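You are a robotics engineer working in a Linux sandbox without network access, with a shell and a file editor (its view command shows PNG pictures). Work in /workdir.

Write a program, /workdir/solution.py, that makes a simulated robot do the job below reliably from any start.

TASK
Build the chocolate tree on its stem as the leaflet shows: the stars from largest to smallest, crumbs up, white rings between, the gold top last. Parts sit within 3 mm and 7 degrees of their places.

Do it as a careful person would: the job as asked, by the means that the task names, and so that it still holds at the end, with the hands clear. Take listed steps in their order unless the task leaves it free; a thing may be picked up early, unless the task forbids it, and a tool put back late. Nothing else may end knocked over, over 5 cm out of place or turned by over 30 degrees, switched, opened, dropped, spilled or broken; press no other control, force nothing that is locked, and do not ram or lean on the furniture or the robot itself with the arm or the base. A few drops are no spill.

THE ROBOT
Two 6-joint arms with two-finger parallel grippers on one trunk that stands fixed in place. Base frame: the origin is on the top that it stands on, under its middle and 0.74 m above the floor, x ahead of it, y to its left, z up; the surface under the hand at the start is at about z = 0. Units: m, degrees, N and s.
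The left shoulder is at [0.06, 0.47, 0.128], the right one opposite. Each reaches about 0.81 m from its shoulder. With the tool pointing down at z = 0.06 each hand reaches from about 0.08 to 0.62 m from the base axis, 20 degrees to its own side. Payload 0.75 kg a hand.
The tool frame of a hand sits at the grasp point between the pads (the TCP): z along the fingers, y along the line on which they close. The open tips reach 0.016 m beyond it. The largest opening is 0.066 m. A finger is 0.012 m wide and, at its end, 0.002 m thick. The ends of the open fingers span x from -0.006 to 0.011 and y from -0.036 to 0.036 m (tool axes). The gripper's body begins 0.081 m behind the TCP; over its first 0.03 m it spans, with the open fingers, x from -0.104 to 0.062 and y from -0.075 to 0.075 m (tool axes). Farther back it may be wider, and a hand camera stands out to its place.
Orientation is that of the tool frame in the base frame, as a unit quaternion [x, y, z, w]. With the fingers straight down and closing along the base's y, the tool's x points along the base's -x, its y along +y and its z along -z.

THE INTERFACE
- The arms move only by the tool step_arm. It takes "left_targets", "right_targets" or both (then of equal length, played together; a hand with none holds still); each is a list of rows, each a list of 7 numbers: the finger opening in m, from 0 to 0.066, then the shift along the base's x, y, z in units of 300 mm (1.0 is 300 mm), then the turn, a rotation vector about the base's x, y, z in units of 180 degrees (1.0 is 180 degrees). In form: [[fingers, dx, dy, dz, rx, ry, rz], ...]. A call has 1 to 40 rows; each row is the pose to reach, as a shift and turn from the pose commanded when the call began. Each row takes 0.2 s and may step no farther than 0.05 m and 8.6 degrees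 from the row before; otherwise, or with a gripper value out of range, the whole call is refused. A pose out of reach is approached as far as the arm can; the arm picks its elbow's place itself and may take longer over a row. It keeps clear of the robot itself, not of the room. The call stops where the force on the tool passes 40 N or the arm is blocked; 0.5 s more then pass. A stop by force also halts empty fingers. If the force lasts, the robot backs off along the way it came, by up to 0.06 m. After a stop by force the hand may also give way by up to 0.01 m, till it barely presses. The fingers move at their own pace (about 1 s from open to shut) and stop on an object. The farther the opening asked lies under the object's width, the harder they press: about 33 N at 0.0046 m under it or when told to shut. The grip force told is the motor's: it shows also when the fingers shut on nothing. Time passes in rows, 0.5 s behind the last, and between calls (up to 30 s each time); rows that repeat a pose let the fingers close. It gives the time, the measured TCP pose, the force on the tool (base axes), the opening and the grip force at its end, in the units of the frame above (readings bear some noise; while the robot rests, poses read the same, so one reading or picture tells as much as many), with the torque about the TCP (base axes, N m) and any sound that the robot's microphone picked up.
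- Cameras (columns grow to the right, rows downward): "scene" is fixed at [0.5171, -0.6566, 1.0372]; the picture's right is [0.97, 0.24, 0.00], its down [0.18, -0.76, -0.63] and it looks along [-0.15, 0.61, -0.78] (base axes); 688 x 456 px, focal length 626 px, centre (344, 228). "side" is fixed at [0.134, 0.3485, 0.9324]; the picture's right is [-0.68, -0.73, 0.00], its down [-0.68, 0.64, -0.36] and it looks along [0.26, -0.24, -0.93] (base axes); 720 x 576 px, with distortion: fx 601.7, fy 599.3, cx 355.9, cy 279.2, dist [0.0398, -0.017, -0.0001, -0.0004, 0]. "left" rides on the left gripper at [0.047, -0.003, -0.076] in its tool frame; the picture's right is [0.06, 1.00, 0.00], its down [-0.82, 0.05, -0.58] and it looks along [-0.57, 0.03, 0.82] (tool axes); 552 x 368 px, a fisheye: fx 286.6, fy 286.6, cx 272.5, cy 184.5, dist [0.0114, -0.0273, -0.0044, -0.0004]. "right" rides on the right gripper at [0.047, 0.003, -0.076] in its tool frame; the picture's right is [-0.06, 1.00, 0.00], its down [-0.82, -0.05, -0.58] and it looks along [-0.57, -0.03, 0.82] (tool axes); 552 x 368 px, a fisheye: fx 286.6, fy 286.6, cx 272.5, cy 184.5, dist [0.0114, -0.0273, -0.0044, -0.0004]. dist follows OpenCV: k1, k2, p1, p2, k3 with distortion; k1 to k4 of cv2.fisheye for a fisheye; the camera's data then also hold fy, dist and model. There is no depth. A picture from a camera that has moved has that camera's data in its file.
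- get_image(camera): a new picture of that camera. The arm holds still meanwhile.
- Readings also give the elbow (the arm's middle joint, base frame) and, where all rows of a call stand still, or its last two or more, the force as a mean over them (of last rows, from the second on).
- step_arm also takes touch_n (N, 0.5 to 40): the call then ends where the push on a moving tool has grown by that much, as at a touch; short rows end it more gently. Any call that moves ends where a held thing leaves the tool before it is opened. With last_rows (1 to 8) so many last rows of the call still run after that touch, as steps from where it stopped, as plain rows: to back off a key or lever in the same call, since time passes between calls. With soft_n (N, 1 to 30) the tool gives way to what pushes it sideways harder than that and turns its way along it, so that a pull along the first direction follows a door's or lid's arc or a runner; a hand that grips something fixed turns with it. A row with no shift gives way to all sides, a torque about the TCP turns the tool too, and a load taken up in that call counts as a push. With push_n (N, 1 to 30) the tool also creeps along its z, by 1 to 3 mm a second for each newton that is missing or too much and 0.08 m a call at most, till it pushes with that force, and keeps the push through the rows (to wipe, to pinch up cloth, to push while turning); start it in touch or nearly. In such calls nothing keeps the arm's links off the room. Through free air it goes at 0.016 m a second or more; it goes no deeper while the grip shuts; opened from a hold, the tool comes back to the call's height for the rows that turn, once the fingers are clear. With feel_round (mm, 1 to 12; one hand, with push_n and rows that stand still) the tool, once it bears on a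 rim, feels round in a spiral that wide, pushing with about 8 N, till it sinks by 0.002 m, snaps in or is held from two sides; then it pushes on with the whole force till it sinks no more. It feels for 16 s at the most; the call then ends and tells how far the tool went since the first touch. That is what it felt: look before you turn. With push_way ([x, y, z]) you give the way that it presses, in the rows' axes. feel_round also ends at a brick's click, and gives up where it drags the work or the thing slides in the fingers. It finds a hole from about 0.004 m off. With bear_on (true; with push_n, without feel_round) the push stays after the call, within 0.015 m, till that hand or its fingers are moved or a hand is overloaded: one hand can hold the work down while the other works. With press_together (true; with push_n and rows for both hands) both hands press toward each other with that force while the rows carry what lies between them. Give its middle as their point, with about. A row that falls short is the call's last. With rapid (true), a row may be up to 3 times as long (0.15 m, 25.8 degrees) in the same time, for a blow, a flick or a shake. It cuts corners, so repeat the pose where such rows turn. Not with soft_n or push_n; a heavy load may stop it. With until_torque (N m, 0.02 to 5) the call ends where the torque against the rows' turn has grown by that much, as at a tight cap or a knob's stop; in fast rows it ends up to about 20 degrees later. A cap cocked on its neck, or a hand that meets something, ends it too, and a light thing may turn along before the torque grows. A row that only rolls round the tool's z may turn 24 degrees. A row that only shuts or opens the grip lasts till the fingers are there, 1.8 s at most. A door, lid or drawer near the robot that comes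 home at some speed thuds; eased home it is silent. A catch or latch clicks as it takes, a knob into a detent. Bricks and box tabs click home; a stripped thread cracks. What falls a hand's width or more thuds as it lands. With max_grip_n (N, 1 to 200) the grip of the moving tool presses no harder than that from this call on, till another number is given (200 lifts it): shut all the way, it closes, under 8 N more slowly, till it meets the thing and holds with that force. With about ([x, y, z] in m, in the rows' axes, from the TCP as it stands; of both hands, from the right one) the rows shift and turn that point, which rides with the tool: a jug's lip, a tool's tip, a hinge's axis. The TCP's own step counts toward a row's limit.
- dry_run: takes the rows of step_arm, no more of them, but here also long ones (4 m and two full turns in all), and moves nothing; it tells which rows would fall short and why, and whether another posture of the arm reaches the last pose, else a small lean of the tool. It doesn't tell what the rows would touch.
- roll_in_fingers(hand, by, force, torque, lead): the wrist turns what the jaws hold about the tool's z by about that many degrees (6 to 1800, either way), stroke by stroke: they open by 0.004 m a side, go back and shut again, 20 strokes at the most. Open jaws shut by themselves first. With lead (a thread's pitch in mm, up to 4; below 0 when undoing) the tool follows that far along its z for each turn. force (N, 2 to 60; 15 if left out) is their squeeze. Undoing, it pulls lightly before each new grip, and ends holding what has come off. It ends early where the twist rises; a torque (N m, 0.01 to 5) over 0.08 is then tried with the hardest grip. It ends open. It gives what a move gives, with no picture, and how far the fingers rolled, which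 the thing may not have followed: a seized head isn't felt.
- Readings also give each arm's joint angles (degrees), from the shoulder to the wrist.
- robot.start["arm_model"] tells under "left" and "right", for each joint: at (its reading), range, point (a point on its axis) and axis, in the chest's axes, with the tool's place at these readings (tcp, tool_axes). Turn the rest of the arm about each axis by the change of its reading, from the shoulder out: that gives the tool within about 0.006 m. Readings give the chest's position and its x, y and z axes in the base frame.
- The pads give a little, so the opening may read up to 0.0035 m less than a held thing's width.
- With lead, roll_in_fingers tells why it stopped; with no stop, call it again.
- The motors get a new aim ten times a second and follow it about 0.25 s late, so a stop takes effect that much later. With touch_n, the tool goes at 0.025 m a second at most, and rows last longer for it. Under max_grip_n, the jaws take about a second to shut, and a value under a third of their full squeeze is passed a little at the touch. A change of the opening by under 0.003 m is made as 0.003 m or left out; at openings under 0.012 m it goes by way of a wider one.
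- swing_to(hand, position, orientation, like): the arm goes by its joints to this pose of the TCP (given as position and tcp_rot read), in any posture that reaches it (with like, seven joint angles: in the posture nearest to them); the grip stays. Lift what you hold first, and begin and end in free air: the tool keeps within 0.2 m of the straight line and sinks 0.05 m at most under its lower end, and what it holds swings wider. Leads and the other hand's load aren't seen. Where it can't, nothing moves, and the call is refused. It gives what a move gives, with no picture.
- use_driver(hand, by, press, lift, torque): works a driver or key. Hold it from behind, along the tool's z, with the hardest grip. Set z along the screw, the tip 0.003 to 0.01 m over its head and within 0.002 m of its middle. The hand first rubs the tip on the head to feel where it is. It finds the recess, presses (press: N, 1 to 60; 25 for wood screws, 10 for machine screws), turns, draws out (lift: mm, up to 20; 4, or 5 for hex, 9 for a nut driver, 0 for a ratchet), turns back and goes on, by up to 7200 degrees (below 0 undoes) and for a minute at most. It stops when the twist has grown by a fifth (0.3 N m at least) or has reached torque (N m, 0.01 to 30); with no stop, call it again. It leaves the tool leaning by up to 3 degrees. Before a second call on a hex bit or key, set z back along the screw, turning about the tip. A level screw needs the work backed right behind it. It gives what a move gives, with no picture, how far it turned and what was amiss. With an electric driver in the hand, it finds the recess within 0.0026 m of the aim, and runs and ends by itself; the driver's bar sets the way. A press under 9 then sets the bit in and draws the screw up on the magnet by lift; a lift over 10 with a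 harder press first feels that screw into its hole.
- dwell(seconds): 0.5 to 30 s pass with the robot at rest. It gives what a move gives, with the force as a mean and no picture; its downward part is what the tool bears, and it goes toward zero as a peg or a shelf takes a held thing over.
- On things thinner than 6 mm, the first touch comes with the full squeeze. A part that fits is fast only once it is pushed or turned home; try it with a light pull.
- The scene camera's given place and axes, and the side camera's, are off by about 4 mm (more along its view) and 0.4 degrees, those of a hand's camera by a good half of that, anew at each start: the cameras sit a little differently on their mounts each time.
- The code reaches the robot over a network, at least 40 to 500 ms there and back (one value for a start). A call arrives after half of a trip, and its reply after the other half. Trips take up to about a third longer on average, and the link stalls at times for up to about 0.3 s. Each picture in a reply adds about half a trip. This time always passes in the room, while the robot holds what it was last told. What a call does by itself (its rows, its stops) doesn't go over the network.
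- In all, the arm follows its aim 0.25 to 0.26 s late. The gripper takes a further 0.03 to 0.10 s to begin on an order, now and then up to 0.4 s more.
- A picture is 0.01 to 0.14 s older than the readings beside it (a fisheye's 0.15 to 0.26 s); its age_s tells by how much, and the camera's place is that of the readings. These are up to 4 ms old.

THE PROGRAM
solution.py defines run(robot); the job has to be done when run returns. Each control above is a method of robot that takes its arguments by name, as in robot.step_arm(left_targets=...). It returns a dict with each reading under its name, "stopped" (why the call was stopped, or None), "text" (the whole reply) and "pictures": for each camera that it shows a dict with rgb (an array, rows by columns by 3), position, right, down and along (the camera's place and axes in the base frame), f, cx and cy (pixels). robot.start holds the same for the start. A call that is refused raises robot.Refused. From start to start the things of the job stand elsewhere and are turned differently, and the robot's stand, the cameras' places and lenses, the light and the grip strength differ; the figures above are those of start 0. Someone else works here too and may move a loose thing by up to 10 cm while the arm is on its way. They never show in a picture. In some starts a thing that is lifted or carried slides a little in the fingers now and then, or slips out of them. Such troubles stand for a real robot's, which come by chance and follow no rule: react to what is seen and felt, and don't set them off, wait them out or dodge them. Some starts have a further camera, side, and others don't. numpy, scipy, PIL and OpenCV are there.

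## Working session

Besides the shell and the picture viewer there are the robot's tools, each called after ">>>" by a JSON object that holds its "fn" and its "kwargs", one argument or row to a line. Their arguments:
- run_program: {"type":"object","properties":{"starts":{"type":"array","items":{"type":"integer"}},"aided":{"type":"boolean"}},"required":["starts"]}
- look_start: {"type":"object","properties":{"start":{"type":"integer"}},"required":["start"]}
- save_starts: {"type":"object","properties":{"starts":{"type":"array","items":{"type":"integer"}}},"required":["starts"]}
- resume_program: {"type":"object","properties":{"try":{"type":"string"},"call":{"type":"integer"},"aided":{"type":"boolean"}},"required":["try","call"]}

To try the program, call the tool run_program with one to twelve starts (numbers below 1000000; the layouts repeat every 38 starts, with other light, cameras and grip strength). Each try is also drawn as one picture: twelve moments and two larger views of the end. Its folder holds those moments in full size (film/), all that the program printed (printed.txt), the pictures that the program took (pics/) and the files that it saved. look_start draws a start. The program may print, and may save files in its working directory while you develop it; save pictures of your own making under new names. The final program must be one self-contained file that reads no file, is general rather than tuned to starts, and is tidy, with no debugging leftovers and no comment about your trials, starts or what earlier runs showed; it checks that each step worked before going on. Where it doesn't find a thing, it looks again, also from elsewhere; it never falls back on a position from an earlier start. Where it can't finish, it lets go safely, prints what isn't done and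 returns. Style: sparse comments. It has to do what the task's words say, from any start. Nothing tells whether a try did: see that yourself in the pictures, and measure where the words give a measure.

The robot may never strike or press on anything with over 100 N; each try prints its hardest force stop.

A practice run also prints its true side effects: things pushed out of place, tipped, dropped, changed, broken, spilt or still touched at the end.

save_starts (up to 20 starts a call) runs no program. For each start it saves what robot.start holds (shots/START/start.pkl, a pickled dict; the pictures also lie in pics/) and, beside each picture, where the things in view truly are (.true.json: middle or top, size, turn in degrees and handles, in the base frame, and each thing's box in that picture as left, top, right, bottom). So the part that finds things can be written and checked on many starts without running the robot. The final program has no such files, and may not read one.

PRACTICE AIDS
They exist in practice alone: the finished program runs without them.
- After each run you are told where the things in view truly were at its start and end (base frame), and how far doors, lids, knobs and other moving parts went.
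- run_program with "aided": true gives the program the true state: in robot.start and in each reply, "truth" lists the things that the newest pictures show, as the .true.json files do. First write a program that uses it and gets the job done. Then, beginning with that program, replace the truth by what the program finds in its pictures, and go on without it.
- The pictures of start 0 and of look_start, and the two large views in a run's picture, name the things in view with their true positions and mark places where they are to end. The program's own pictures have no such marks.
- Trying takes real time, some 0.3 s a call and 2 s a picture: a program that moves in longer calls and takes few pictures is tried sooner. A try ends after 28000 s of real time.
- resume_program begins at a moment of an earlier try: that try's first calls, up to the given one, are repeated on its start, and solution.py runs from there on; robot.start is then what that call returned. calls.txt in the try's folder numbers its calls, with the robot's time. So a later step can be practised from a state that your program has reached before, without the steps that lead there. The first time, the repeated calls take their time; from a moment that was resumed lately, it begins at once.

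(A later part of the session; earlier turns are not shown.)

```bash
cd /workdir && wc -l src/*.py && cat src/d_arm.py
```

```text
  223 src/a_geometry.py
  163 src/b_vision.py
  223 src/c_find.py
  233 src/d_arm.py
  580 src/e_job.py
  195 src/z_debug.py
 1617 total


# ---------------------------------------------------------------- the arms

JOINTS = [0, 1, 3, 4, 5, 6]
PLAY = np.array([1.0, 3.0, 1.6, 1.6, 1.6, 1.6]) * DEG
CRUISE = .200   # height of the hand's underside on the way from place to place


class Trouble(Exception):
    """A step did not go as it should."""


def hand(position, heading, tilt):
    """The tool's pose with its fingertips at this position; the camera looks along the heading."""
    return shift(*position) @ turn(z=heading) @ turn(y=np.pi - tilt) @ shift(*-FINGERTIP)


def grasp_of(grip, tilt):
    """The tool's pose in the part's frame."""
    return hand(grip.pinch, 0, tilt * DEG)


def gripper_points(opening):
    """Points on the fingers and on the gripper's body, in the tool frame."""
    def grid(xs, ys, zs):
        return np.array(np.meshgrid(xs, ys, zs)).reshape(3, -1).T

    points = [grid(np.linspace(-.025, .025, 3), np.linspace(-.075, .075, 11), [-.081, -.11]),
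              grid(np.linspace(-.104, -.06, 4), np.linspace(-.03, .03, 5), [-.10, -.14]),
              grid([.04, .062], [-.018, 0, .018], [-.07, -.10]),
              grid([-.04, 0, .04], [-.04, 0, .04], [-.14, -.18, -.22])]
    for t in (0, .07, .15, .25, .4, .55, .7, .87):
        sides = opening / 2 + np.array([0, .003 + .026 * t])
        points.append(grid([-.0011 - .0275 * t, .0085 + .016 * t], [*sides, *-sides], [.017 - .077 * t]))
    return np.vstack(points)


class Arm:
    """One arm with its camera. Its poses are true ones: the readings with the joints' offsets allowed for."""

    def __init__(self, robot, name):
        self.robot, self.name = robot, name
        model, chest = robot.start['arm_model'][name], np.array(robot.start['chest position'])
        self.axes, self.pivots = np.array(model['axis'])[JOINTS], np.array(model['point'])[JOINTS] + chest
        self.zero, self.limits = np.radians(model['at'])[JOINTS], np.radians(model['range'])[JOINTS]
        self.tool_at_zero = pose(model['tcp'] + chest, Rotation.from_matrix(np.transpose(model['tool_axes'])).as_matrix())
        self.side = np.sign(self.pivots[0, 1])
        self.heading = -50 * DEG * self.side
        self.offsets = np.zeros(6)
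        self.jaws = OPEN
        self.held = None    # a thing, posed in the tool frame
        self.grip = None
        self.take(robot.start)
        picture = robot.start['pictures'][name]
        axes = Rotation.from_matrix(np.column_stack([picture[key] for key in ('right', 'down', 'along')]))
        self.mount = inv(self.reading) @ pose(picture['position'], axes.as_matrix())

    def take(self, reply):
        rotation = Rotation.from_quat(reply[self.name + '_tcp_rot']).as_matrix()
        self.reading = pose(reply[self.name + '_position'], rotation)
        self.opening = reply[self.name + '_gripper_width']
        self.joints = np.radians(reply[self.name + '_joint angles'])[JOINTS]
        self.joints = self.solve(self.reading, self.joints)

    @property
    def tool(self):
        return self.chain(self.joints + self.offsets)[0]

    def chain(self, joints):
        """The tool's pose and its Jacobian."""
        T, axes, pivots = np.eye(4), [], []
        for axis, pivot, angle in zip(self.axes, self.pivots, joints - self.zero):
            axes.append(T[:3, :3] @ axis)
            pivots.append(apply(T, pivot))
            link = turn(*axis * angle)
            link[:3, 3] = pivot - link[:3, :3] @ pivot
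            T = T @ link
        T = T @ self.tool_at_zero
        return T, np.c_[np.cross(axes, T[:3, 3] - pivots), axes].T

    def bearing(self, T):
        return np.arctan2(*(T[:3, 3] - self.pivots[0])[1::-1])

    def solve(self, T, joints=None):
        """Joint angles that bring the tool as near to T as they can."""
        if joints is None:
            swing = self.bearing(T) - self.bearing(self.tool_at_zero)
            roll = self.heading_of(T) - self.heading_of(self.tool_at_zero) - swing
            joints = self.zero + (swing * self.axes[0, 2], 0, 0, 0, 0, roll * self.axes[5, 2])
        for _ in range(25):
            reached, jacobian = self.chain(joints)
            step = np.linalg.solve(jacobian.T @ jacobian + 1e-5 * np.eye(6), jacobian.T @ gap(reached, T))
            joints = np.clip(joints + step / max(1, abs(step).max() / .4), *self.limits.T)
            if abs(step).max() < 1e-4:
                break
        return joints

    def heading_of(self, T):
        return self.bearing(T) + wrap(yaw_of(T) - self.bearing(T))

    def wrist(self, T):
        return apply(T @ inv(self.tool_at_zero), self.pivots[4])

    def forearm(self, T):
        upper_arm = self.chain(np.r_[self.solve(T)[:2], self.zero[2:]])[0] @ inv(self.tool_at_zero)
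        return np.linspace(apply(upper_arm, self.pivots[2]), self.wrist(T), 12)

    def outline(self):
        """Points on the hand and on what it holds, in the tool frame."""
        return np.vstack([gripper_points(OPEN), *([corners_of(self.held.pieces())] if self.held else [])])

    def strain(self, T):
        """How awkward the pose is for this arm; infinite if it is out of reach."""
        joints = self.solve(T)
        room = np.minimum(joints - self.offsets - self.limits[:, 0], self.limits[:, 1] - joints + self.offsets)
        if norm(gap(self.chain(joints)[0], T)) > .002 or room.min() < 4 * DEG or joints[2] < 12 * DEG:
            return np.inf
        _, _, elbow, _, pitch, roll = joints / DEG
        return (roll / 90) ** 2 + (max(0, 45 - elbow) / 15) ** 2 + (max(0, 35 - pitch) / 10) ** 2

    def way(self, a, b, pace):
        """Poses from a to b, easing in and out; the wrist turns the way that keeps it in range."""
        start, swing = self.heading_of(a), self.heading_of(b) - self.heading_of(a)
        lean = rotvec(turn(z=-start - swing) @ b @ inv(turn(z=-start) @ a))
        count = int(max(norm(b[:3, 3] - a[:3, 3]) / pace, (abs(swing) + norm(lean)) / (5 * DEG))) + 2
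        return [pose(a[:3, 3] + t * (b - a)[:3, 3], (turn(z=start + t * swing) @ turn(*t * lean) @ turn(z=-start) @ a)[:3, :3])
                for t in .5 - .5 * np.cos(np.pi * np.arange(1, count + 1) / count)]

    def play_rows(self, rows, **options):
        try:
            reply = self.robot.step_arm(**{self.name + '_targets': np.array(rows, float).tolist()}, **options)
        except self.robot.Refused as refusal:
            raise Trouble(f'the {self.name} arm refused a move: {refusal}')
        self.take(reply)
        if reply['stopped']:
            raise Trouble(f'the {self.name} arm stopped: {reply["stopped"]}')

    def follow(self, waypoints, pace):
        """Goes through the given joint readings, in straight lines."""
        path = [self.reading]
        for joints in waypoints:
            path += self.way(path[-1], self.chain(joints)[0], pace)
        path.append(path[-1])
        for k in range(0, len(path) - 1, 30):
            self.play_rows([[self.jaws, *gap(path[k], T) / np.repeat((.3, np.pi), 3)] for T in path[k + 1:k + 31]])

    def move(self, *goals, pace=.028):
        self.follow([self.solve(T) - self.offsets for T in goals], pace)

    def settle(self, T, tries=1):
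        """Comes to T with every joint turning as it does on the way down, so that its play is taken up."""
        joints = self.solve(T) - self.offsets
        down = np.linalg.solve(self.chain(joints)[1], (0, 0, -.010, 0, 0, 0))
        down[:3] = abs(down[:3])
        run_up = np.where(down > -.03 * DEG, 1, -1) * np.maximum(abs(down), PLAY)
        for _ in range(tries):
            self.follow([joints - run_up, joints], .008)
            off = gap(self.tool, T)
            if norm(off[:2]) < .001 and abs(off[2]) < .0025:
                break

    def sink(self, point, goal, within):
        """Lowers a point that rides with the tool to the goal in short steps. False if something holds it up."""
        owed = 0.0
        for _ in range(12):
            before = apply(self.tool, point)
            step = goal - before
            if step[2] > -within or owed > .016:
                break
            step[2] = max(-.015, step[2] * (.8 if step[2] < -.003 else 1))
            self.move(shift(*step) @ self.tool, pace=.006)
            owed += apply(self.tool, point)[2] - before[2] - step[2]
        return apply(self.tool, point)[2] < goal[2] + within + .002

    def within_reach(self, T):
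        """T, drawn in toward the shoulder if the arm would be near straight."""
        wrist = self.wrist(T) - self.pivots[1]
        longest = .975 * (norm(self.pivots[2] - self.pivots[1]) + norm(self.pivots[4] - self.pivots[2]))
        most = np.sqrt(max(longest ** 2 - wrist[2] ** 2, 0))
        return shift(*wrist[:2] * min(0, most / norm(wrist[:2]) - 1)) @ T

    def lifted(self, T, height):
        """The pose above T with the hand and its load at least this high."""
        rise = height - apply(T, self.outline())[:, 2].min()
        return self.within_reach(shift(z=rise) @ T) if rise > 0 else T

    def set_jaws(self, opening, force=200.0):
        self.jaws = opening
        self.play_rows([[opening, 0, 0, 0, 0, 0, 0]] * 2, max_grip_n=force)

    def holds(self):
        return self.held is not None and .6 * self.grip.width < self.opening < self.grip.width + .008

    def let_go(self, opening=None):
        self.set_jaws(opening or min(OPEN, self.grip.opening + .002))
        self.held = None

    def look(self):
        picture = self.robot.get_image(camera=self.name)['pictures'][self.name]
        view = View(picture, self.tool, self.mount, self.opening)
        view.joints = self.joints
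        return view

    def load(self, view):
        return moved(view.tool, self.held.pieces()) if self.held else []

    def watching(self, point, heading, tilt, height):
        """The pose, with the fingertips at this height, that shows the point clear of the fingers."""
        T = hand((0, 0, height), heading, tilt * DEG)
        eye, ray = (T @ self.mount)[:3, 3], T[:3, :3] @ (-.34, 0, .94)
        return shift(*(point - eye - ray * (point[2] - eye[2]) / ray[2])) @ T


def calibrate(sightings):
    """Finds the joints' offsets from sightings (arm, view, the tree's pose in it).

    Returns the tree's pose and whether all sightings agree on it.
    """
    arms = list(dict.fromkeys(arm for arm, _, _ in sightings))
    seen = [(arms.index(arm), view.joints, inv(view.tool) @ T) for arm, view, T in sightings]

    def misses(x):
        offsets = x[3:].reshape(-1, 6)
        gaps = [gap(arms[k].chain(joints + offsets[k])[0], flat(*x[:3]) @ inv(T)) for k, joints, T in seen]
        return np.r_[(gaps / spread(2, 2, 2, .4, .4, .5)).ravel(), (offsets / DEG / (2, 2, 2, 5, 5, 5)).ravel()]

    first = np.median([(*T[:2, 3], yaw_of(T)) for _, _, T in sightings], axis=0)
    x = least_squares(misses, np.r_[first, np.zeros(6 * len(arms))], loss='soft_l1', x_scale=.01).x
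    x = least_squares(misses, x, loss='cauchy', f_scale=2, x_scale=.01).x
    for arm, offsets in zip(arms, x[3:].reshape(-1, 6)):
        arm.offsets = offsets
    return flat(*x[:3]), abs(misses(x)[:6 * len(seen)]).max() < 6
```

```bash
cd /workdir && cat src/e_job.py
```

```text
# ---------------------------------------------------------------- the job

ROBOT = Obstacles(TRUNK_AND_SHOULDERS)
PALM = -.066    # in the tool frame; the stem's tip must stay short of it
FIRM = spread(.5, .3, .3, .3, .3, .5)
PATIENCE = 14   # steps spent on one part at most
ROUND_THE_STEM = ((-45, -10, .22), (0, 10, .18), (45, -10, .22), (45, 15, .17), (0, -12, .2), (-45, 15, .17))


def lowest(part):
    """How far down the stem a part can be taken that has this pose in the tool frame."""
    length = (PALM - part[2, 3]) / part[2, 2]
    passes_in_front = part[0, 3] + length * part[0, 2] > .060
    return 0.0 if passes_in_front else STEM_TIP - length


def tipped(kind, grip, grasp):
    """The pose, over the spot where it is to lie, in which a fallen part is let go."""
    tool = hand((0, 0, 0), 0, grip.last_tilt * DEG)
    part, points = apply(tool @ inv(grasp), corners_of(kind.pieces)), apply(tool, gripper_points(grip.opening))
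    body = points[norm(points, axis=1) > .05]
    return shift(z=-min(part[:, 2].min(), body[:, 2].min() - .012)) @ tool @ inv(grasp)


@dataclass
class Plan:
    cost: float
    arm: Arm = None
    thing: Thing = None
    grip: Grip = None
    grasp: np.ndarray = None    # the tool's pose in the thing's frame
    pick_turn: float = 0.0      # of the thing's frame, by its symmetry
    release: np.ndarray = None  # its pose as it is set down, if it is not to go on the stem yet


def cheapest(plans):
    return min(plans, key=lambda plan: plan.cost, default=Plan(np.inf))


class Builder:
    def __init__(self, robot):
        self.arms = [Arm(robot, 'left'), Arm(robot, 'right')]
        self.tree = Tree()
        self.oriented = False
        self.leaflet = []   # its bulk
        self.loose = []
        self.aim = None     # the tool's pose in the grasp or placing that is under way
        self.failed = []    # such poses that came to nothing
        self.ghosts = []    # things that a close look did not find

    # ---- getting about

    def tree_pieces(self):
        return moved(self.tree.pose, self.tree.pieces())

    def obstacles(self, skip=None):
        loose = [piece for thing in self.loose if thing is not skip for piece in thing.pieces()]
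        return Obstacles(TRUNK_AND_SHOULDERS + self.leaflet + self.tree_pieces() + loose)

    def travel(self, arm, T):
        """Up, across over all things and round the leaflet, and down to T."""
        above = arm.within_reach(shift(z=.015) @ T)
        start, end = arm.lifted(arm.tool, CRUISE), arm.lifted(above, CRUISE)
        way, detour = arm.way(start, end, .03), []
        if self.leaflet:
            leaflet, points = Obstacles(self.leaflet), arm.outline()
            for back in (0, .05, .1, .15):
                middle = shift(x=-back) @ way[(len(way) - 1) // 2]
                if all(leaflet.room(apply(T, points)) > .02 for T in arm.way(start, middle, .03) + arm.way(middle, end, .03)):
                    detour = [middle] if back else []
                    break
        arm.move(start, *detour, end, above)
        arm.settle(T)

    def lookouts(self, arm):
        ys = (.44, .33, .22, .11) if arm.side > 0 else (-.36, -.25, -.14, -.03)
        return [arm.within_reach(hand((.25, y, .28), -90 * DEG * arm.side, -10 * DEG)) for y in ys]

    def park(self, arm):
        spot = self.lookouts(arm)[0]
        if apart(arm.tool, spot) > .03:
            self.travel(arm, spot)

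    def use(self, arm):
        for other in self.arms:
            if other is not arm:
                self.park(other)

    # ---- looking round

    def look_from(self, arm, poses):
        self.use(arm)
        views = []
        for T in poses:
            T = arm.within_reach(T)
            if np.isfinite(arm.strain(T)) and ROBOT.room(apply(T, arm.outline())) > .02:
                self.travel(arm, T)
                views.append((arm, arm.look()))
        return views

    def look_further(self):
        return [view for arm in self.arms for view in self.look_from(arm, [
            hand((x, y * arm.side, .29), heading * DEG * arm.side, -8 * DEG)
            for x, y, heading in ((.38, .42, -30), (.33, .28, -45), (.24, .1, -50), (.16, .1, -100), (.14, .24, -120))])]

    def sightings(self, views):
        return [(arm, view, T) for arm, view in views if (T := self.tree.find(view, arm.load(view))) is not None]

    def learn_mount(self, arm):
        found = self.look_from(arm, self.lookouts(arm))
        change = np.median([gap(arm.mount, view.true_mount()) for _, view in found], axis=0)
        arm.mount = shift(*change[:3]) @ pose(arm.mount[:3, 3], (turn(*change[3:]) @ arm.mount)[:3, :3])
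        for _, view in found:
            view.mount = arm.mount
            view.stand_at(view.tool)
        return found

    def learn_offsets(self, views):
        """Looks at the stem from all round, adding to the views. False if it seems to have moved meanwhile."""
        if not self.sightings(views):
            views += self.look_further()
        seen = self.sightings(views)
        if not seen:
            raise Trouble('the stem is nowhere to be seen')
        self.tree.pose, _ = calibrate(seen)
        for arm in self.arms:
            middle = self.tree.pose[:3, 3] + (0, 0, .03)
            found = self.look_from(arm, [arm.watching(middle, arm.heading + swing * DEG, tilt, height)
                                         for swing, tilt, height in ROUND_THE_STEM])
            seen += self.sightings(found)
            views += found
        self.tree.pose, agreed = calibrate(seen)
        for arm, view in views:
            view.stand_at(arm.chain(view.joints + arm.offsets)[0])
        return agreed

    def get_bearings(self):
        for _ in range(3):
            views = [view for arm in reversed(self.arms) for view in self.learn_mount(arm)]
            if self.learn_offsets(views):
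                break
        if not self.map_leaflet(views):
            views += self.look_further()
            self.map_leaflet(views)
        self.map_parts(views)
        self.oriented = True

    def map_leaflet(self, views):
        T = find_leaflet([view for _, view in views])
        if T is not None:
            self.leaflet = moved(T, LEAFLET_BULK)
        return T is not None

    def holder(self):
        return next((arm for arm in self.arms if arm.held), None)

    def wanted(self):
        """The kinds that should lie on the table."""
        return [kind for kind, _ in ORDER[len(self.tree.stack) + bool(self.holder()):]]

    def parts_in(self, view, middle, half, expected=None):
        found = find_parts(view, list(dict.fromkeys(self.wanted())), middle, half, self.tree_pieces(), expected)
        fixed = Obstacles(TRUNK_AND_SHOULDERS + self.leaflet)
        return [thing for thing in found
                if apart(thing.pose, self.tree.pose) > .04 and fixed.room(thing.pose[None, :3, 3] + (0, 0, .02)) > 0]

    def map_parts(self, views):
        """Lets the views vote on where the loose parts are. True if they show all of them well."""
        def same(a, b):
            return a.kind.name == b.kind.name and apart(a.pose, b.pose) < .018

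        def votes(group):
            doubt = 1 + 9 * sum(same(group[0], ghost) for ghost in self.ghosts)
            return sum(thing.score - .55 for thing in group) / doubt

        groups = []
        for thing in [thing for _, view in views for thing in self.parts_in(view, view.eye, .36)]:
            group = next((group for group in groups if same(group[0], thing)), None)
            if group:
                group.append(thing)
            else:
                groups.append([thing])
        self.loose, names, sure = [], [kind.name for kind in self.wanted()], True
        for group in sorted(groups, key=votes, reverse=True):
            best = max(group, key=lambda thing: (votes([t for t in group if t.kind is thing.kind]), thing.score))
            if best.kind.name in names and all(apart(best.pose, other.pose) > .02 for other in self.loose):
                names.remove(best.kind.name)
                self.loose.append(best)
                sure = sure and votes(group) > .28
        return sure and not names

    def look_closely(self, arm, target):
        """Brings the map up to date around the target. True if things lie about as it had them."""
        pairs = [(new, old) for new in self.parts_in(arm.look(), target.pose[:3, 3], .18, target)
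                 for old in self.loose if new.kind.name == old.kind.name]
        matched, same = [], True
        for new, old in sorted(pairs, key=lambda pair: apart(pair[0].pose, pair[1].pose)):
            away, twisted = apart(new.pose, old.pose), yaw_of(inv(new.pose) @ old.pose)
            if new in matched or old in matched or new.score < (.6 if old is target and away < .03 else .8):
                continue
            matched += [new, old]
            turned = wrap(twisted, new.kind.period) if new.kind.period else 0
            same &= away < .025 and (old is not target or new.kind is old.kind and abs(turned) < 15 * DEG)
            old.kind, old.pose = new.kind, new.pose @ turn(z=twisted - turned)
        if target not in matched:
            self.ghosts.append(target)
            raise Trouble(f'the {target.kind.name} is no longer in its place')
        return same

    def survey(self):
        """Finds the stem and the loose parts anew."""
        views = []
        for further in (False, True):
            views += self.look_further() if further else [
                view for arm in self.arms for view in self.look_from(arm, self.lookouts(arm))]
            seen = self.sightings(views)
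            if seen:
                _, _, T = min(seen, key=lambda sighting: apart(sighting[1].tool, sighting[2]))
                self.tree.pose = flat(*T[:2, 3], yaw_of(T))
                self.map_leaflet(views)
                if self.map_parts(views):
                    return
        if not seen:
            raise Trouble('the stem is nowhere to be seen')

    # ---- planning

    def easiest(self, arm, frame, period, grasp, opening, rise, obstacles):
        """The least cost of a grasp at this frame and of lifting from there, and the frame's turn for that."""
        best, points = (np.inf, 0.0), gripper_points(opening)
        tools = [(angle, frame @ turn(z=angle) @ grasp) for angle in np.arange(0, 359 * DEG, period or 20 * DEG)]
        for roll, angle, T in sorted((abs(arm.heading_of(T) - arm.bearing(T)), angle, T) for angle, T in tools):
            if (roll / (100 * DEG)) ** 2 > min(best[0], 2.3):
                break
            lift = (arm.lifted(T, CRUISE) - T)[:3, 3]
            room = min(obstacles.room(apply(T, points) + t * lift) for t in (0, .1, .25, .5))
            cost = (max(0, .025 - room) / .008) ** 2
            cost += 2 * sum(norm(gap(T, other) / spread(25, 25, 25, 6, 6, 25)) < 1 for other in self.failed)
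            if room > 0 and cost + (roll / (100 * DEG)) ** 2 < best[0] and obstacles.room(arm.forearm(T)) > .05:
                best = min(best, (cost + max(arm.strain(T), arm.strain(shift(z=rise) @ T)), angle))
        return best

    def onto_stem(self, arm, kind, grip, grasp):
        seat = self.tree.pose @ self.tree.seat()
        if kind.fallen or lowest(inv(grasp)) > self.tree.height() + .024:
            return np.inf, 0.0
        return self.easiest(arm, seat, kind.period, grasp, grip.opening, STEM_TIP + .025 - seat[2, 3], ROBOT)

    def onto_table(self, arm, kind, grip, grasp, spot, obstacles):
        """The cost of setting a part down at this spot, right way up, and its pose as it is let go."""
        release = tipped(kind, grip, grasp) if kind.fallen else np.eye(4)
        cost, angle = self.easiest(arm, spot, 0 if kind.fallen else kind.period, release @ grasp, grip.opening, .05, obstacles)
        return cost, spot @ turn(z=angle) @ release

    def best_plan(self, thing, obstacles, spot=None):
        """The easiest way to take the thing to the stem, or to a spot on the table."""
        kind, best = thing.kind, Plan(np.inf)
        for arm, grip in product(self.arms, kind.grips):
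            for rank, tilt in enumerate(grip.tilts):
                grasp, release = grasp_of(grip, tilt), None
                cost = grip.cost + rank * (2 if kind.fallen else 1 if spot is None and tilt > 0 and not grip.pinch[0] else .5)
                if cost < best.cost and spot is None:
                    cost += self.onto_stem(arm, kind, grip, grasp)[0]
                elif cost < best.cost:
                    place, release = self.onto_table(arm, kind, grip, grasp, spot, obstacles)
                    cost += place
                if cost < best.cost:
                    pick, pick_turn = self.easiest(arm, thing.pose, kind.period, grasp, grip.opening, .07, obstacles)
                    best = cheapest([best, Plan(cost + pick, arm, thing, grip, grasp, pick_turn, release)])
        return best

    def free_spots(self, kind, obstacles):
        """Clear places on the table, those first that both arms reach best."""
        spots, rim = [], lathe([(0, .005), (kind.radius / 2, .005), (kind.radius, .005)], 12)
        for x, y in product(np.arange(.11, .46, .02), np.arange(-.3, .31, .02)):
            room = obstacles.room(rim + (x, y, 0))
            far = max(norm(arm.pivots[0, :2] - (x, y)) for arm in self.arms)
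            if room > .02:
                spots.append((far + 2 * max(0, .05 - room) + max(0, .15 - apart(shift(x, y), self.tree.pose)), x, y))
        chosen = []
        for _, x, y in sorted(spots):
            if all(apart(shift(x, y), other) > .05 for other in chosen):
                chosen.append(shift(x, y))
        return [T @ turn(z=sum(arm.bearing(T) for arm in self.arms) / 2 + 90 * DEG) for T in chosen]

    def relay_plans(self, thing, kind):
        """An arm sets the thing down, right way up, where it can be taken to the stem with more ease."""
        obstacles = self.obstacles(thing)
        for spot in self.free_spots(kind, obstacles)[:16 if thing.kind.fallen else 4]:
            plan = self.best_plan(thing, obstacles, spot)
            if np.isfinite(plan.cost):
                plan.cost += self.best_plan(Thing(kind, spot), obstacles).cost + 2
                yield plan

    def plan(self, kind):
        things = [thing for thing in self.loose if thing.kind.name == kind.name]
        if not things:
            raise Trouble(f'the {kind.name} is nowhere to be seen')
        best = cheapest(self.best_plan(thing, self.obstacles(thing)) for thing in things)
        if best.cost > 4:
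            best = cheapest([best, *(plan for thing in things for plan in self.relay_plans(thing, kind))])
        if not np.isfinite(best.cost):
            raise Trouble(f'the {kind.name} is out of reach')
        return best

    # ---- picking up and putting down

    def take_hold(self, plan, frame, others):
        arm, kind, grip = plan.arm, plan.thing.kind, plan.grip
        hover = shift(*frame[:3, 2] * (kind.height - grip.pinch[2] + .010))
        lean = 3 if lean_of(frame) > 3 * DEG else .3
        arm.move(shift(z=.015) @ hover @ frame @ plan.grasp)
        for attempt in range(5):
            arm.settle(hover @ frame @ plan.grasp, 2)
            fit = arm.look().fit(kind.pieces, frame, spread(4, 4, 3, lean, lean, 4 if kind.period else .01), 12, others)
            if fit.score < .5:
                raise Trouble(f'the {kind.name} is no longer in its place')
            frame = fit.pose
            off = gap(arm.tool, hover @ frame @ plan.grasp)
            if abs(off[2]) > .012:
                raise Trouble(f'the hand does not get down to the {kind.name}')
            if norm(off[:2]) < .0012 + .0003 * attempt and norm(off[3:]) < (1.2 + lean) * DEG:
                break
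        arm.set_jaws(grip.opening)
        if not arm.sink(FINGERTIP, apply(frame, np.array(grip.pinch)), .001):
            raise Trouble(f'the hand does not get down to the {kind.name}')
        arm.held, arm.grip = Thing(kind, inv(arm.tool) @ frame), grip
        arm.set_jaws(0.0, grip.force)
        if not arm.holds():
            raise Trouble(f'the fingers did not close on the {kind.name}')

    def pick(self, plan):
        """False if a close look calls for a new plan."""
        arm, thing = plan.arm, plan.thing
        self.use(arm)
        arm.jaws, self.aim = OPEN, thing.pose @ turn(z=plan.pick_turn) @ plan.grasp
        self.travel(arm, shift(z=.07) @ self.aim)
        if not self.look_closely(arm, thing):
            return False
        beside = self.tree_pieces() if apart(thing.pose, self.tree.pose) < STAND.radius + thing.kind.radius else []
        self.take_hold(plan, thing.pose @ turn(z=plan.pick_turn), beside)
        self.loose.remove(thing)
        arm.move(shift(z=.04) @ arm.tool, pace=.012)
        self.see_held(arm, arm.look(), spread(2, 2, 1, 1, 1, 3))
        return True

    def see_held(self, arm, view, sigma, others=()):
        """Follows the held part, which may have slid or swung between the fingers."""
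        if not arm.holds():
            raise Trouble(f'the {arm.held.kind.name} slipped out of the fingers')
        pinch = shift(*arm.grip.pinch)
        pieces, guess = moved(inv(pinch), arm.held.kind.pieces), view.tool @ arm.held.pose @ pinch
        fit = view.fit(pieces, guess, sigma, 8, others)
        if fit.score < .75:
            slid = [shift(x * MM, 0, z * MM) @ turn(y=swing * DEG) for x, z, swing in
                    ((0, 0, 0), (0, -4, 0), (6, 0, 0), (-6, 0, 0), (0, 0, 12), (0, 0, -12), (0, 0, 28))]
            best = max((view.fit(pieces, guess @ T, spread(4, .5, 3, .5, 6, .5), 14, others) for T in slid),
                       key=lambda other: other.score)
            if best.score > max(.7, fit.score + .15) and best.points > .6 * fit.points:
                fit = best
        if fit.score > .55:
            arm.held.pose = inv(view.tool) @ fit.pose @ inv(pinch)

    def put_down(self, arm, release):
        part = arm.held
        self.aim = release @ inv(part.pose)
        self.travel(arm, shift(z=.025) @ self.aim)
        if not part.kind.fallen:
            self.see_held(arm, arm.look(), FIRM)
        arm.sink(part.pose[:3, 3], release[:3, 3], .0015)
        T = arm.tool @ part.pose
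        if T[2, 3] > release[2, 3] + .012:
            raise Trouble(f'the {part.kind.name} does not get down to the table')
        place = apply(arm.tool, FINGERTIP) if part.kind.fallen else T[:3, 3]
        arm.let_go(OPEN if part.kind.fallen else None)
        self.loose.append(Thing(self.wanted()[0], flat(*place[:2], yaw_of(T))))
        arm.move(arm.within_reach(shift(z=.05) @ arm.tool), pace=.01)

    def set_aside(self, arm):
        kind, obstacles = arm.held.kind, self.obstacles()
        options = [self.onto_table(arm, kind, arm.grip, inv(arm.held.pose), spot, obstacles)
                   for spot in self.free_spots(kind, obstacles)[:16]]
        cost, release = min(options, key=lambda option: option[0], default=(np.inf, None))
        if not np.isfinite(cost):
            raise Trouble(f'there is no room to set the {kind.name} down')
        self.put_down(arm, release)

    # ---- on the stem

    def see_tree(self, arm, sigma, reach):
        """Updates the tree's pose and returns the held part's in the tree's frame."""
        view = arm.look()
        part = Thing(arm.held.kind, inv(self.tree.pose) @ view.tool @ arm.held.pose)
        pieces = self.tree.pieces(part)
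        fit = view.fit(pieces, self.tree.pose, sigma, reach, arm.load(view))
        if fit.score > .5:
            self.tree.pose = fit.pose
        elif part.pose[2, 3] > STEM_TIP - .005:
            raise Trouble('the stem is no longer in its place')
        self.see_held(arm, view, FIRM, moved(self.tree.pose, pieces))
        return inv(self.tree.pose) @ arm.tool @ arm.held.pose

    def thread(self, arm, place_turn):
        kind, yaw = arm.held.kind, yaw_of(self.tree.seat()) + place_turn

        def over(height, back=0.0):
            return self.tree.pose @ flat(0, 0, yaw, height) @ shift(x=-back) @ inv(arm.held.pose)

        self.use(arm)
        self.aim = over(self.tree.height())
        self.travel(arm, over(STEM_TIP + .03, .05 + arm.grip.pinch[0]))
        self.see_tree(arm, spread(15, 15, 10, 1, 1, 4), 20)
        arm.move(over(STEM_TIP + .02), pace=.012)
        for attempt in range(7):
            arm.settle(over(STEM_TIP + .008), 3)
            part = self.see_tree(arm, spread(3, 3, 2, .2, .2, 1), 8)
            if norm(part[:2, 3]) < .0012 + .0002 * attempt and norm(rotvec(turn(z=-yaw) @ part)) < 1.5 * DEG:
                break
        if norm(part[:2, 3]) > .0025:
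            raise Trouble(f'the {kind.name} does not come to rest over the stem')
        first, bottom = STEM_TIP - .005, max(self.tree.height() + .0015, lowest(arm.held.pose))
        for height in np.linspace(first, bottom, 2 + int((first - bottom) / .035)):
            arm.sink(arm.held.pose[:3, 3], apply(self.tree.pose, np.array([0, 0, height])), .001 if height == bottom else .004)
            part = self.see_tree(arm, spread(3, 3, 2, .3, .3, 1), 8)
            if part[2, 3] > height + .007:
                raise Trouble(f'the {kind.name} does not go down the stem')
        self.leave_stem(arm)

    def leave_stem(self, arm):
        arm.let_go()
        arm.move(shift(z=STEM_TIP + .012 + arm.grip.pinch[2] - apply(arm.tool, FINGERTIP)[2]) @ arm.tool, pace=.012)

    def measure(self, view, parts, part):
        """Finds how a part sits among the other parts on the stem. False if it is not there."""
        others = moved(self.tree.pose, self.tree.pieces(part, [other for other in parts if other is not part]))
        fits = []
        for angle in np.arange(0, part.kind.period - DEG, 15 * DEG) if part.kind.period else [0]:
            fits.append(view.fit(part.kind.pieces, self.tree.pose @ part.pose @ turn(z=angle),
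                                 spread(.5, .5, 2, 1, 1, 6 if part.kind.period else .01), 8, others))
            if fits[0].score > .8:
                break
        fit = max(fits, key=lambda other: other.score)
        if fit.score > .55:
            part.pose = flat(0, 0, yaw_of(inv(self.tree.pose) @ fit.pose), part.pose[2, 3])
        return fit.score > .55

    def see_stack(self, arm, parts):
        self.use(arm)
        arm.jaws = OPEN
        self.travel(arm, arm.watching(self.tree.pose[:3, 3] + (0, 0, .05), arm.bearing(self.tree.pose), 15, CRUISE))
        view = arm.look()
        fit = view.fit(self.tree.pieces(parts[-1], parts[:-1]), self.tree.pose, spread(8, 8, 5, 1, 1, 3), 14,
                       moved(self.tree.pose, parts[-1].pieces()))
        if fit.score < .5:
            raise Trouble('the stem is no longer in its place')
        self.tree.pose = fit.pose
        return [self.measure(view, parts, part) for part in parts[:-3:-1]][0]

    def inspect(self, arm):
        """Looks whether the next part is on the stem, and if so adds it to the stack."""
        parts = [*self.tree.stack, Thing(ORDER[len(self.tree.stack)][0], self.tree.seat())]
        if self.see_stack(arm, parts):
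            self.tree.stack, self.failed = parts, []
        return self.tree.stack is parts

    def straighten(self, part, error):
        """Turns a part on the stem back by its error."""
        frame, kind, plans = self.tree.pose @ part.pose, part.kind, []
        for arm, grip in product(self.arms, kind.grips):
            for rank, tilt in enumerate((*grip.tilts, 30)):
                grasp = grasp_of(grip, tilt)
                if lowest(inv(grasp)) < part.pose[2, 3]:
                    cost, angle = self.easiest(arm, frame, kind.period, grasp, grip.opening, .07, ROBOT)
                    plans.append(Plan(cost + grip.cost + rank, arm, part, grip, grasp, angle))
        plan = cheapest(plans)
        if not np.isfinite(plan.cost):
            raise Trouble(f'the {kind.name} is out of reach')
        arm = plan.arm
        self.see_stack(arm, self.tree.stack)
        frame = self.tree.pose @ part.pose @ turn(z=plan.pick_turn)
        self.aim = frame @ plan.grasp
        self.travel(arm, shift(z=.05) @ self.aim)
        self.take_hold(plan, frame, moved(self.tree.pose, self.tree.pieces(part, [
            other for other in self.tree.stack if other is not part])))
        arm.held, start = None, arm.tool
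        axis = shift(*(start @ inv(plan.grasp))[:3, 3])
        arm.move(*(shift(z=.001) @ axis @ turn(z=-error * share) @ inv(axis) @ start for share in (.25, .5, .75, 1)), pace=.004)
        self.leave_stem(arm)
        part.pose = part.pose @ turn(z=-error)
        self.see_stack(arm, self.tree.stack)

    # ---- step by step

    def advance(self):
        """Takes the next part a stage further: to the stem, or to a better place on the table."""
        arm = self.holder()
        if arm is None:
            plan = self.plan(self.wanted()[0])
            arm = plan.arm
            if not self.pick(plan):
                return
            if plan.release is not None:
                return self.put_down(arm, plan.release)
        kind = arm.held.kind
        cost, place_turn = self.onto_stem(arm, kind, arm.grip, inv(arm.held.pose))
        if not np.isfinite(cost):
            return self.set_aside(arm)
        self.thread(arm, place_turn)
        if not self.inspect(arm):
            raise Trouble(f'the {kind.name} is not in its place on the stem')

    def lift_hands(self):
        for arm in self.arms:
            if arm.jaws == 0 and not arm.holds():
                arm.let_go()
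            arm.move(arm.lifted(arm.tool, CRUISE + .025), pace=.012)
            if not arm.held:
                arm.set_jaws(OPEN)

    def recover(self):
        """Lifts the hands clear and takes stock."""
        if self.aim is not None:
            self.failed.append(self.aim)
            self.aim = None
        self.lift_hands()
        if not self.oriented:
            return
        self.survey()
        if len(self.loose) < len(self.wanted()) and not self.holder():
            self.inspect(min(self.arms, key=lambda arm: apart(shift(*arm.pivots[0]), self.tree.pose)))

    def build(self):
        """Returns the trouble that ended the work, if any."""
        trouble, steps, straightened = None, [], []
        while steps.count(len(self.tree.stack)) < PATIENCE:
            steps.append(len(self.tree.stack))
            try:
                if trouble:
                    self.recover()
                    trouble = None
                askew = [(part, error) for part, error in self.tree.askew(4 * DEG)
                         if part in self.tree.stack[-2:] and straightened.count(part) < 3]
                if not self.oriented:
                    self.get_bearings()
                elif askew and not self.holder():
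                    straightened.append(askew[-1][0])
                    self.straighten(*askew[-1])
                elif len(self.tree.stack) < len(ORDER):
                    self.advance()
                else:
                    break
            except Trouble as error:
                trouble = error
        return trouble

    def withdraw(self):
        """Sets down whatever is held and takes both hands out of the way."""
        for _ in range(3):
            try:
                self.lift_hands()
                if self.holder():
                    self.set_aside(self.holder())
                for arm in self.arms:
                    self.park(arm)
                return
            except Trouble as trouble:
                print(f'While withdrawing, {trouble}.')


def run(robot):
    builder = Builder(robot)
    trouble = builder.build()
    builder.withdraw()
    left = [kind.name for kind, _ in ORDER[len(builder.tree.stack):]]
    if left:
        print('Not on the stem:', ', '.join(left) + (f' ({trouble}).' if trouble else '.'))
    for part, error in builder.tree.askew(7 * DEG):
        print(f'Not straight: the {part.kind.name} is turned by {error / DEG:.0f} degrees.')
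```

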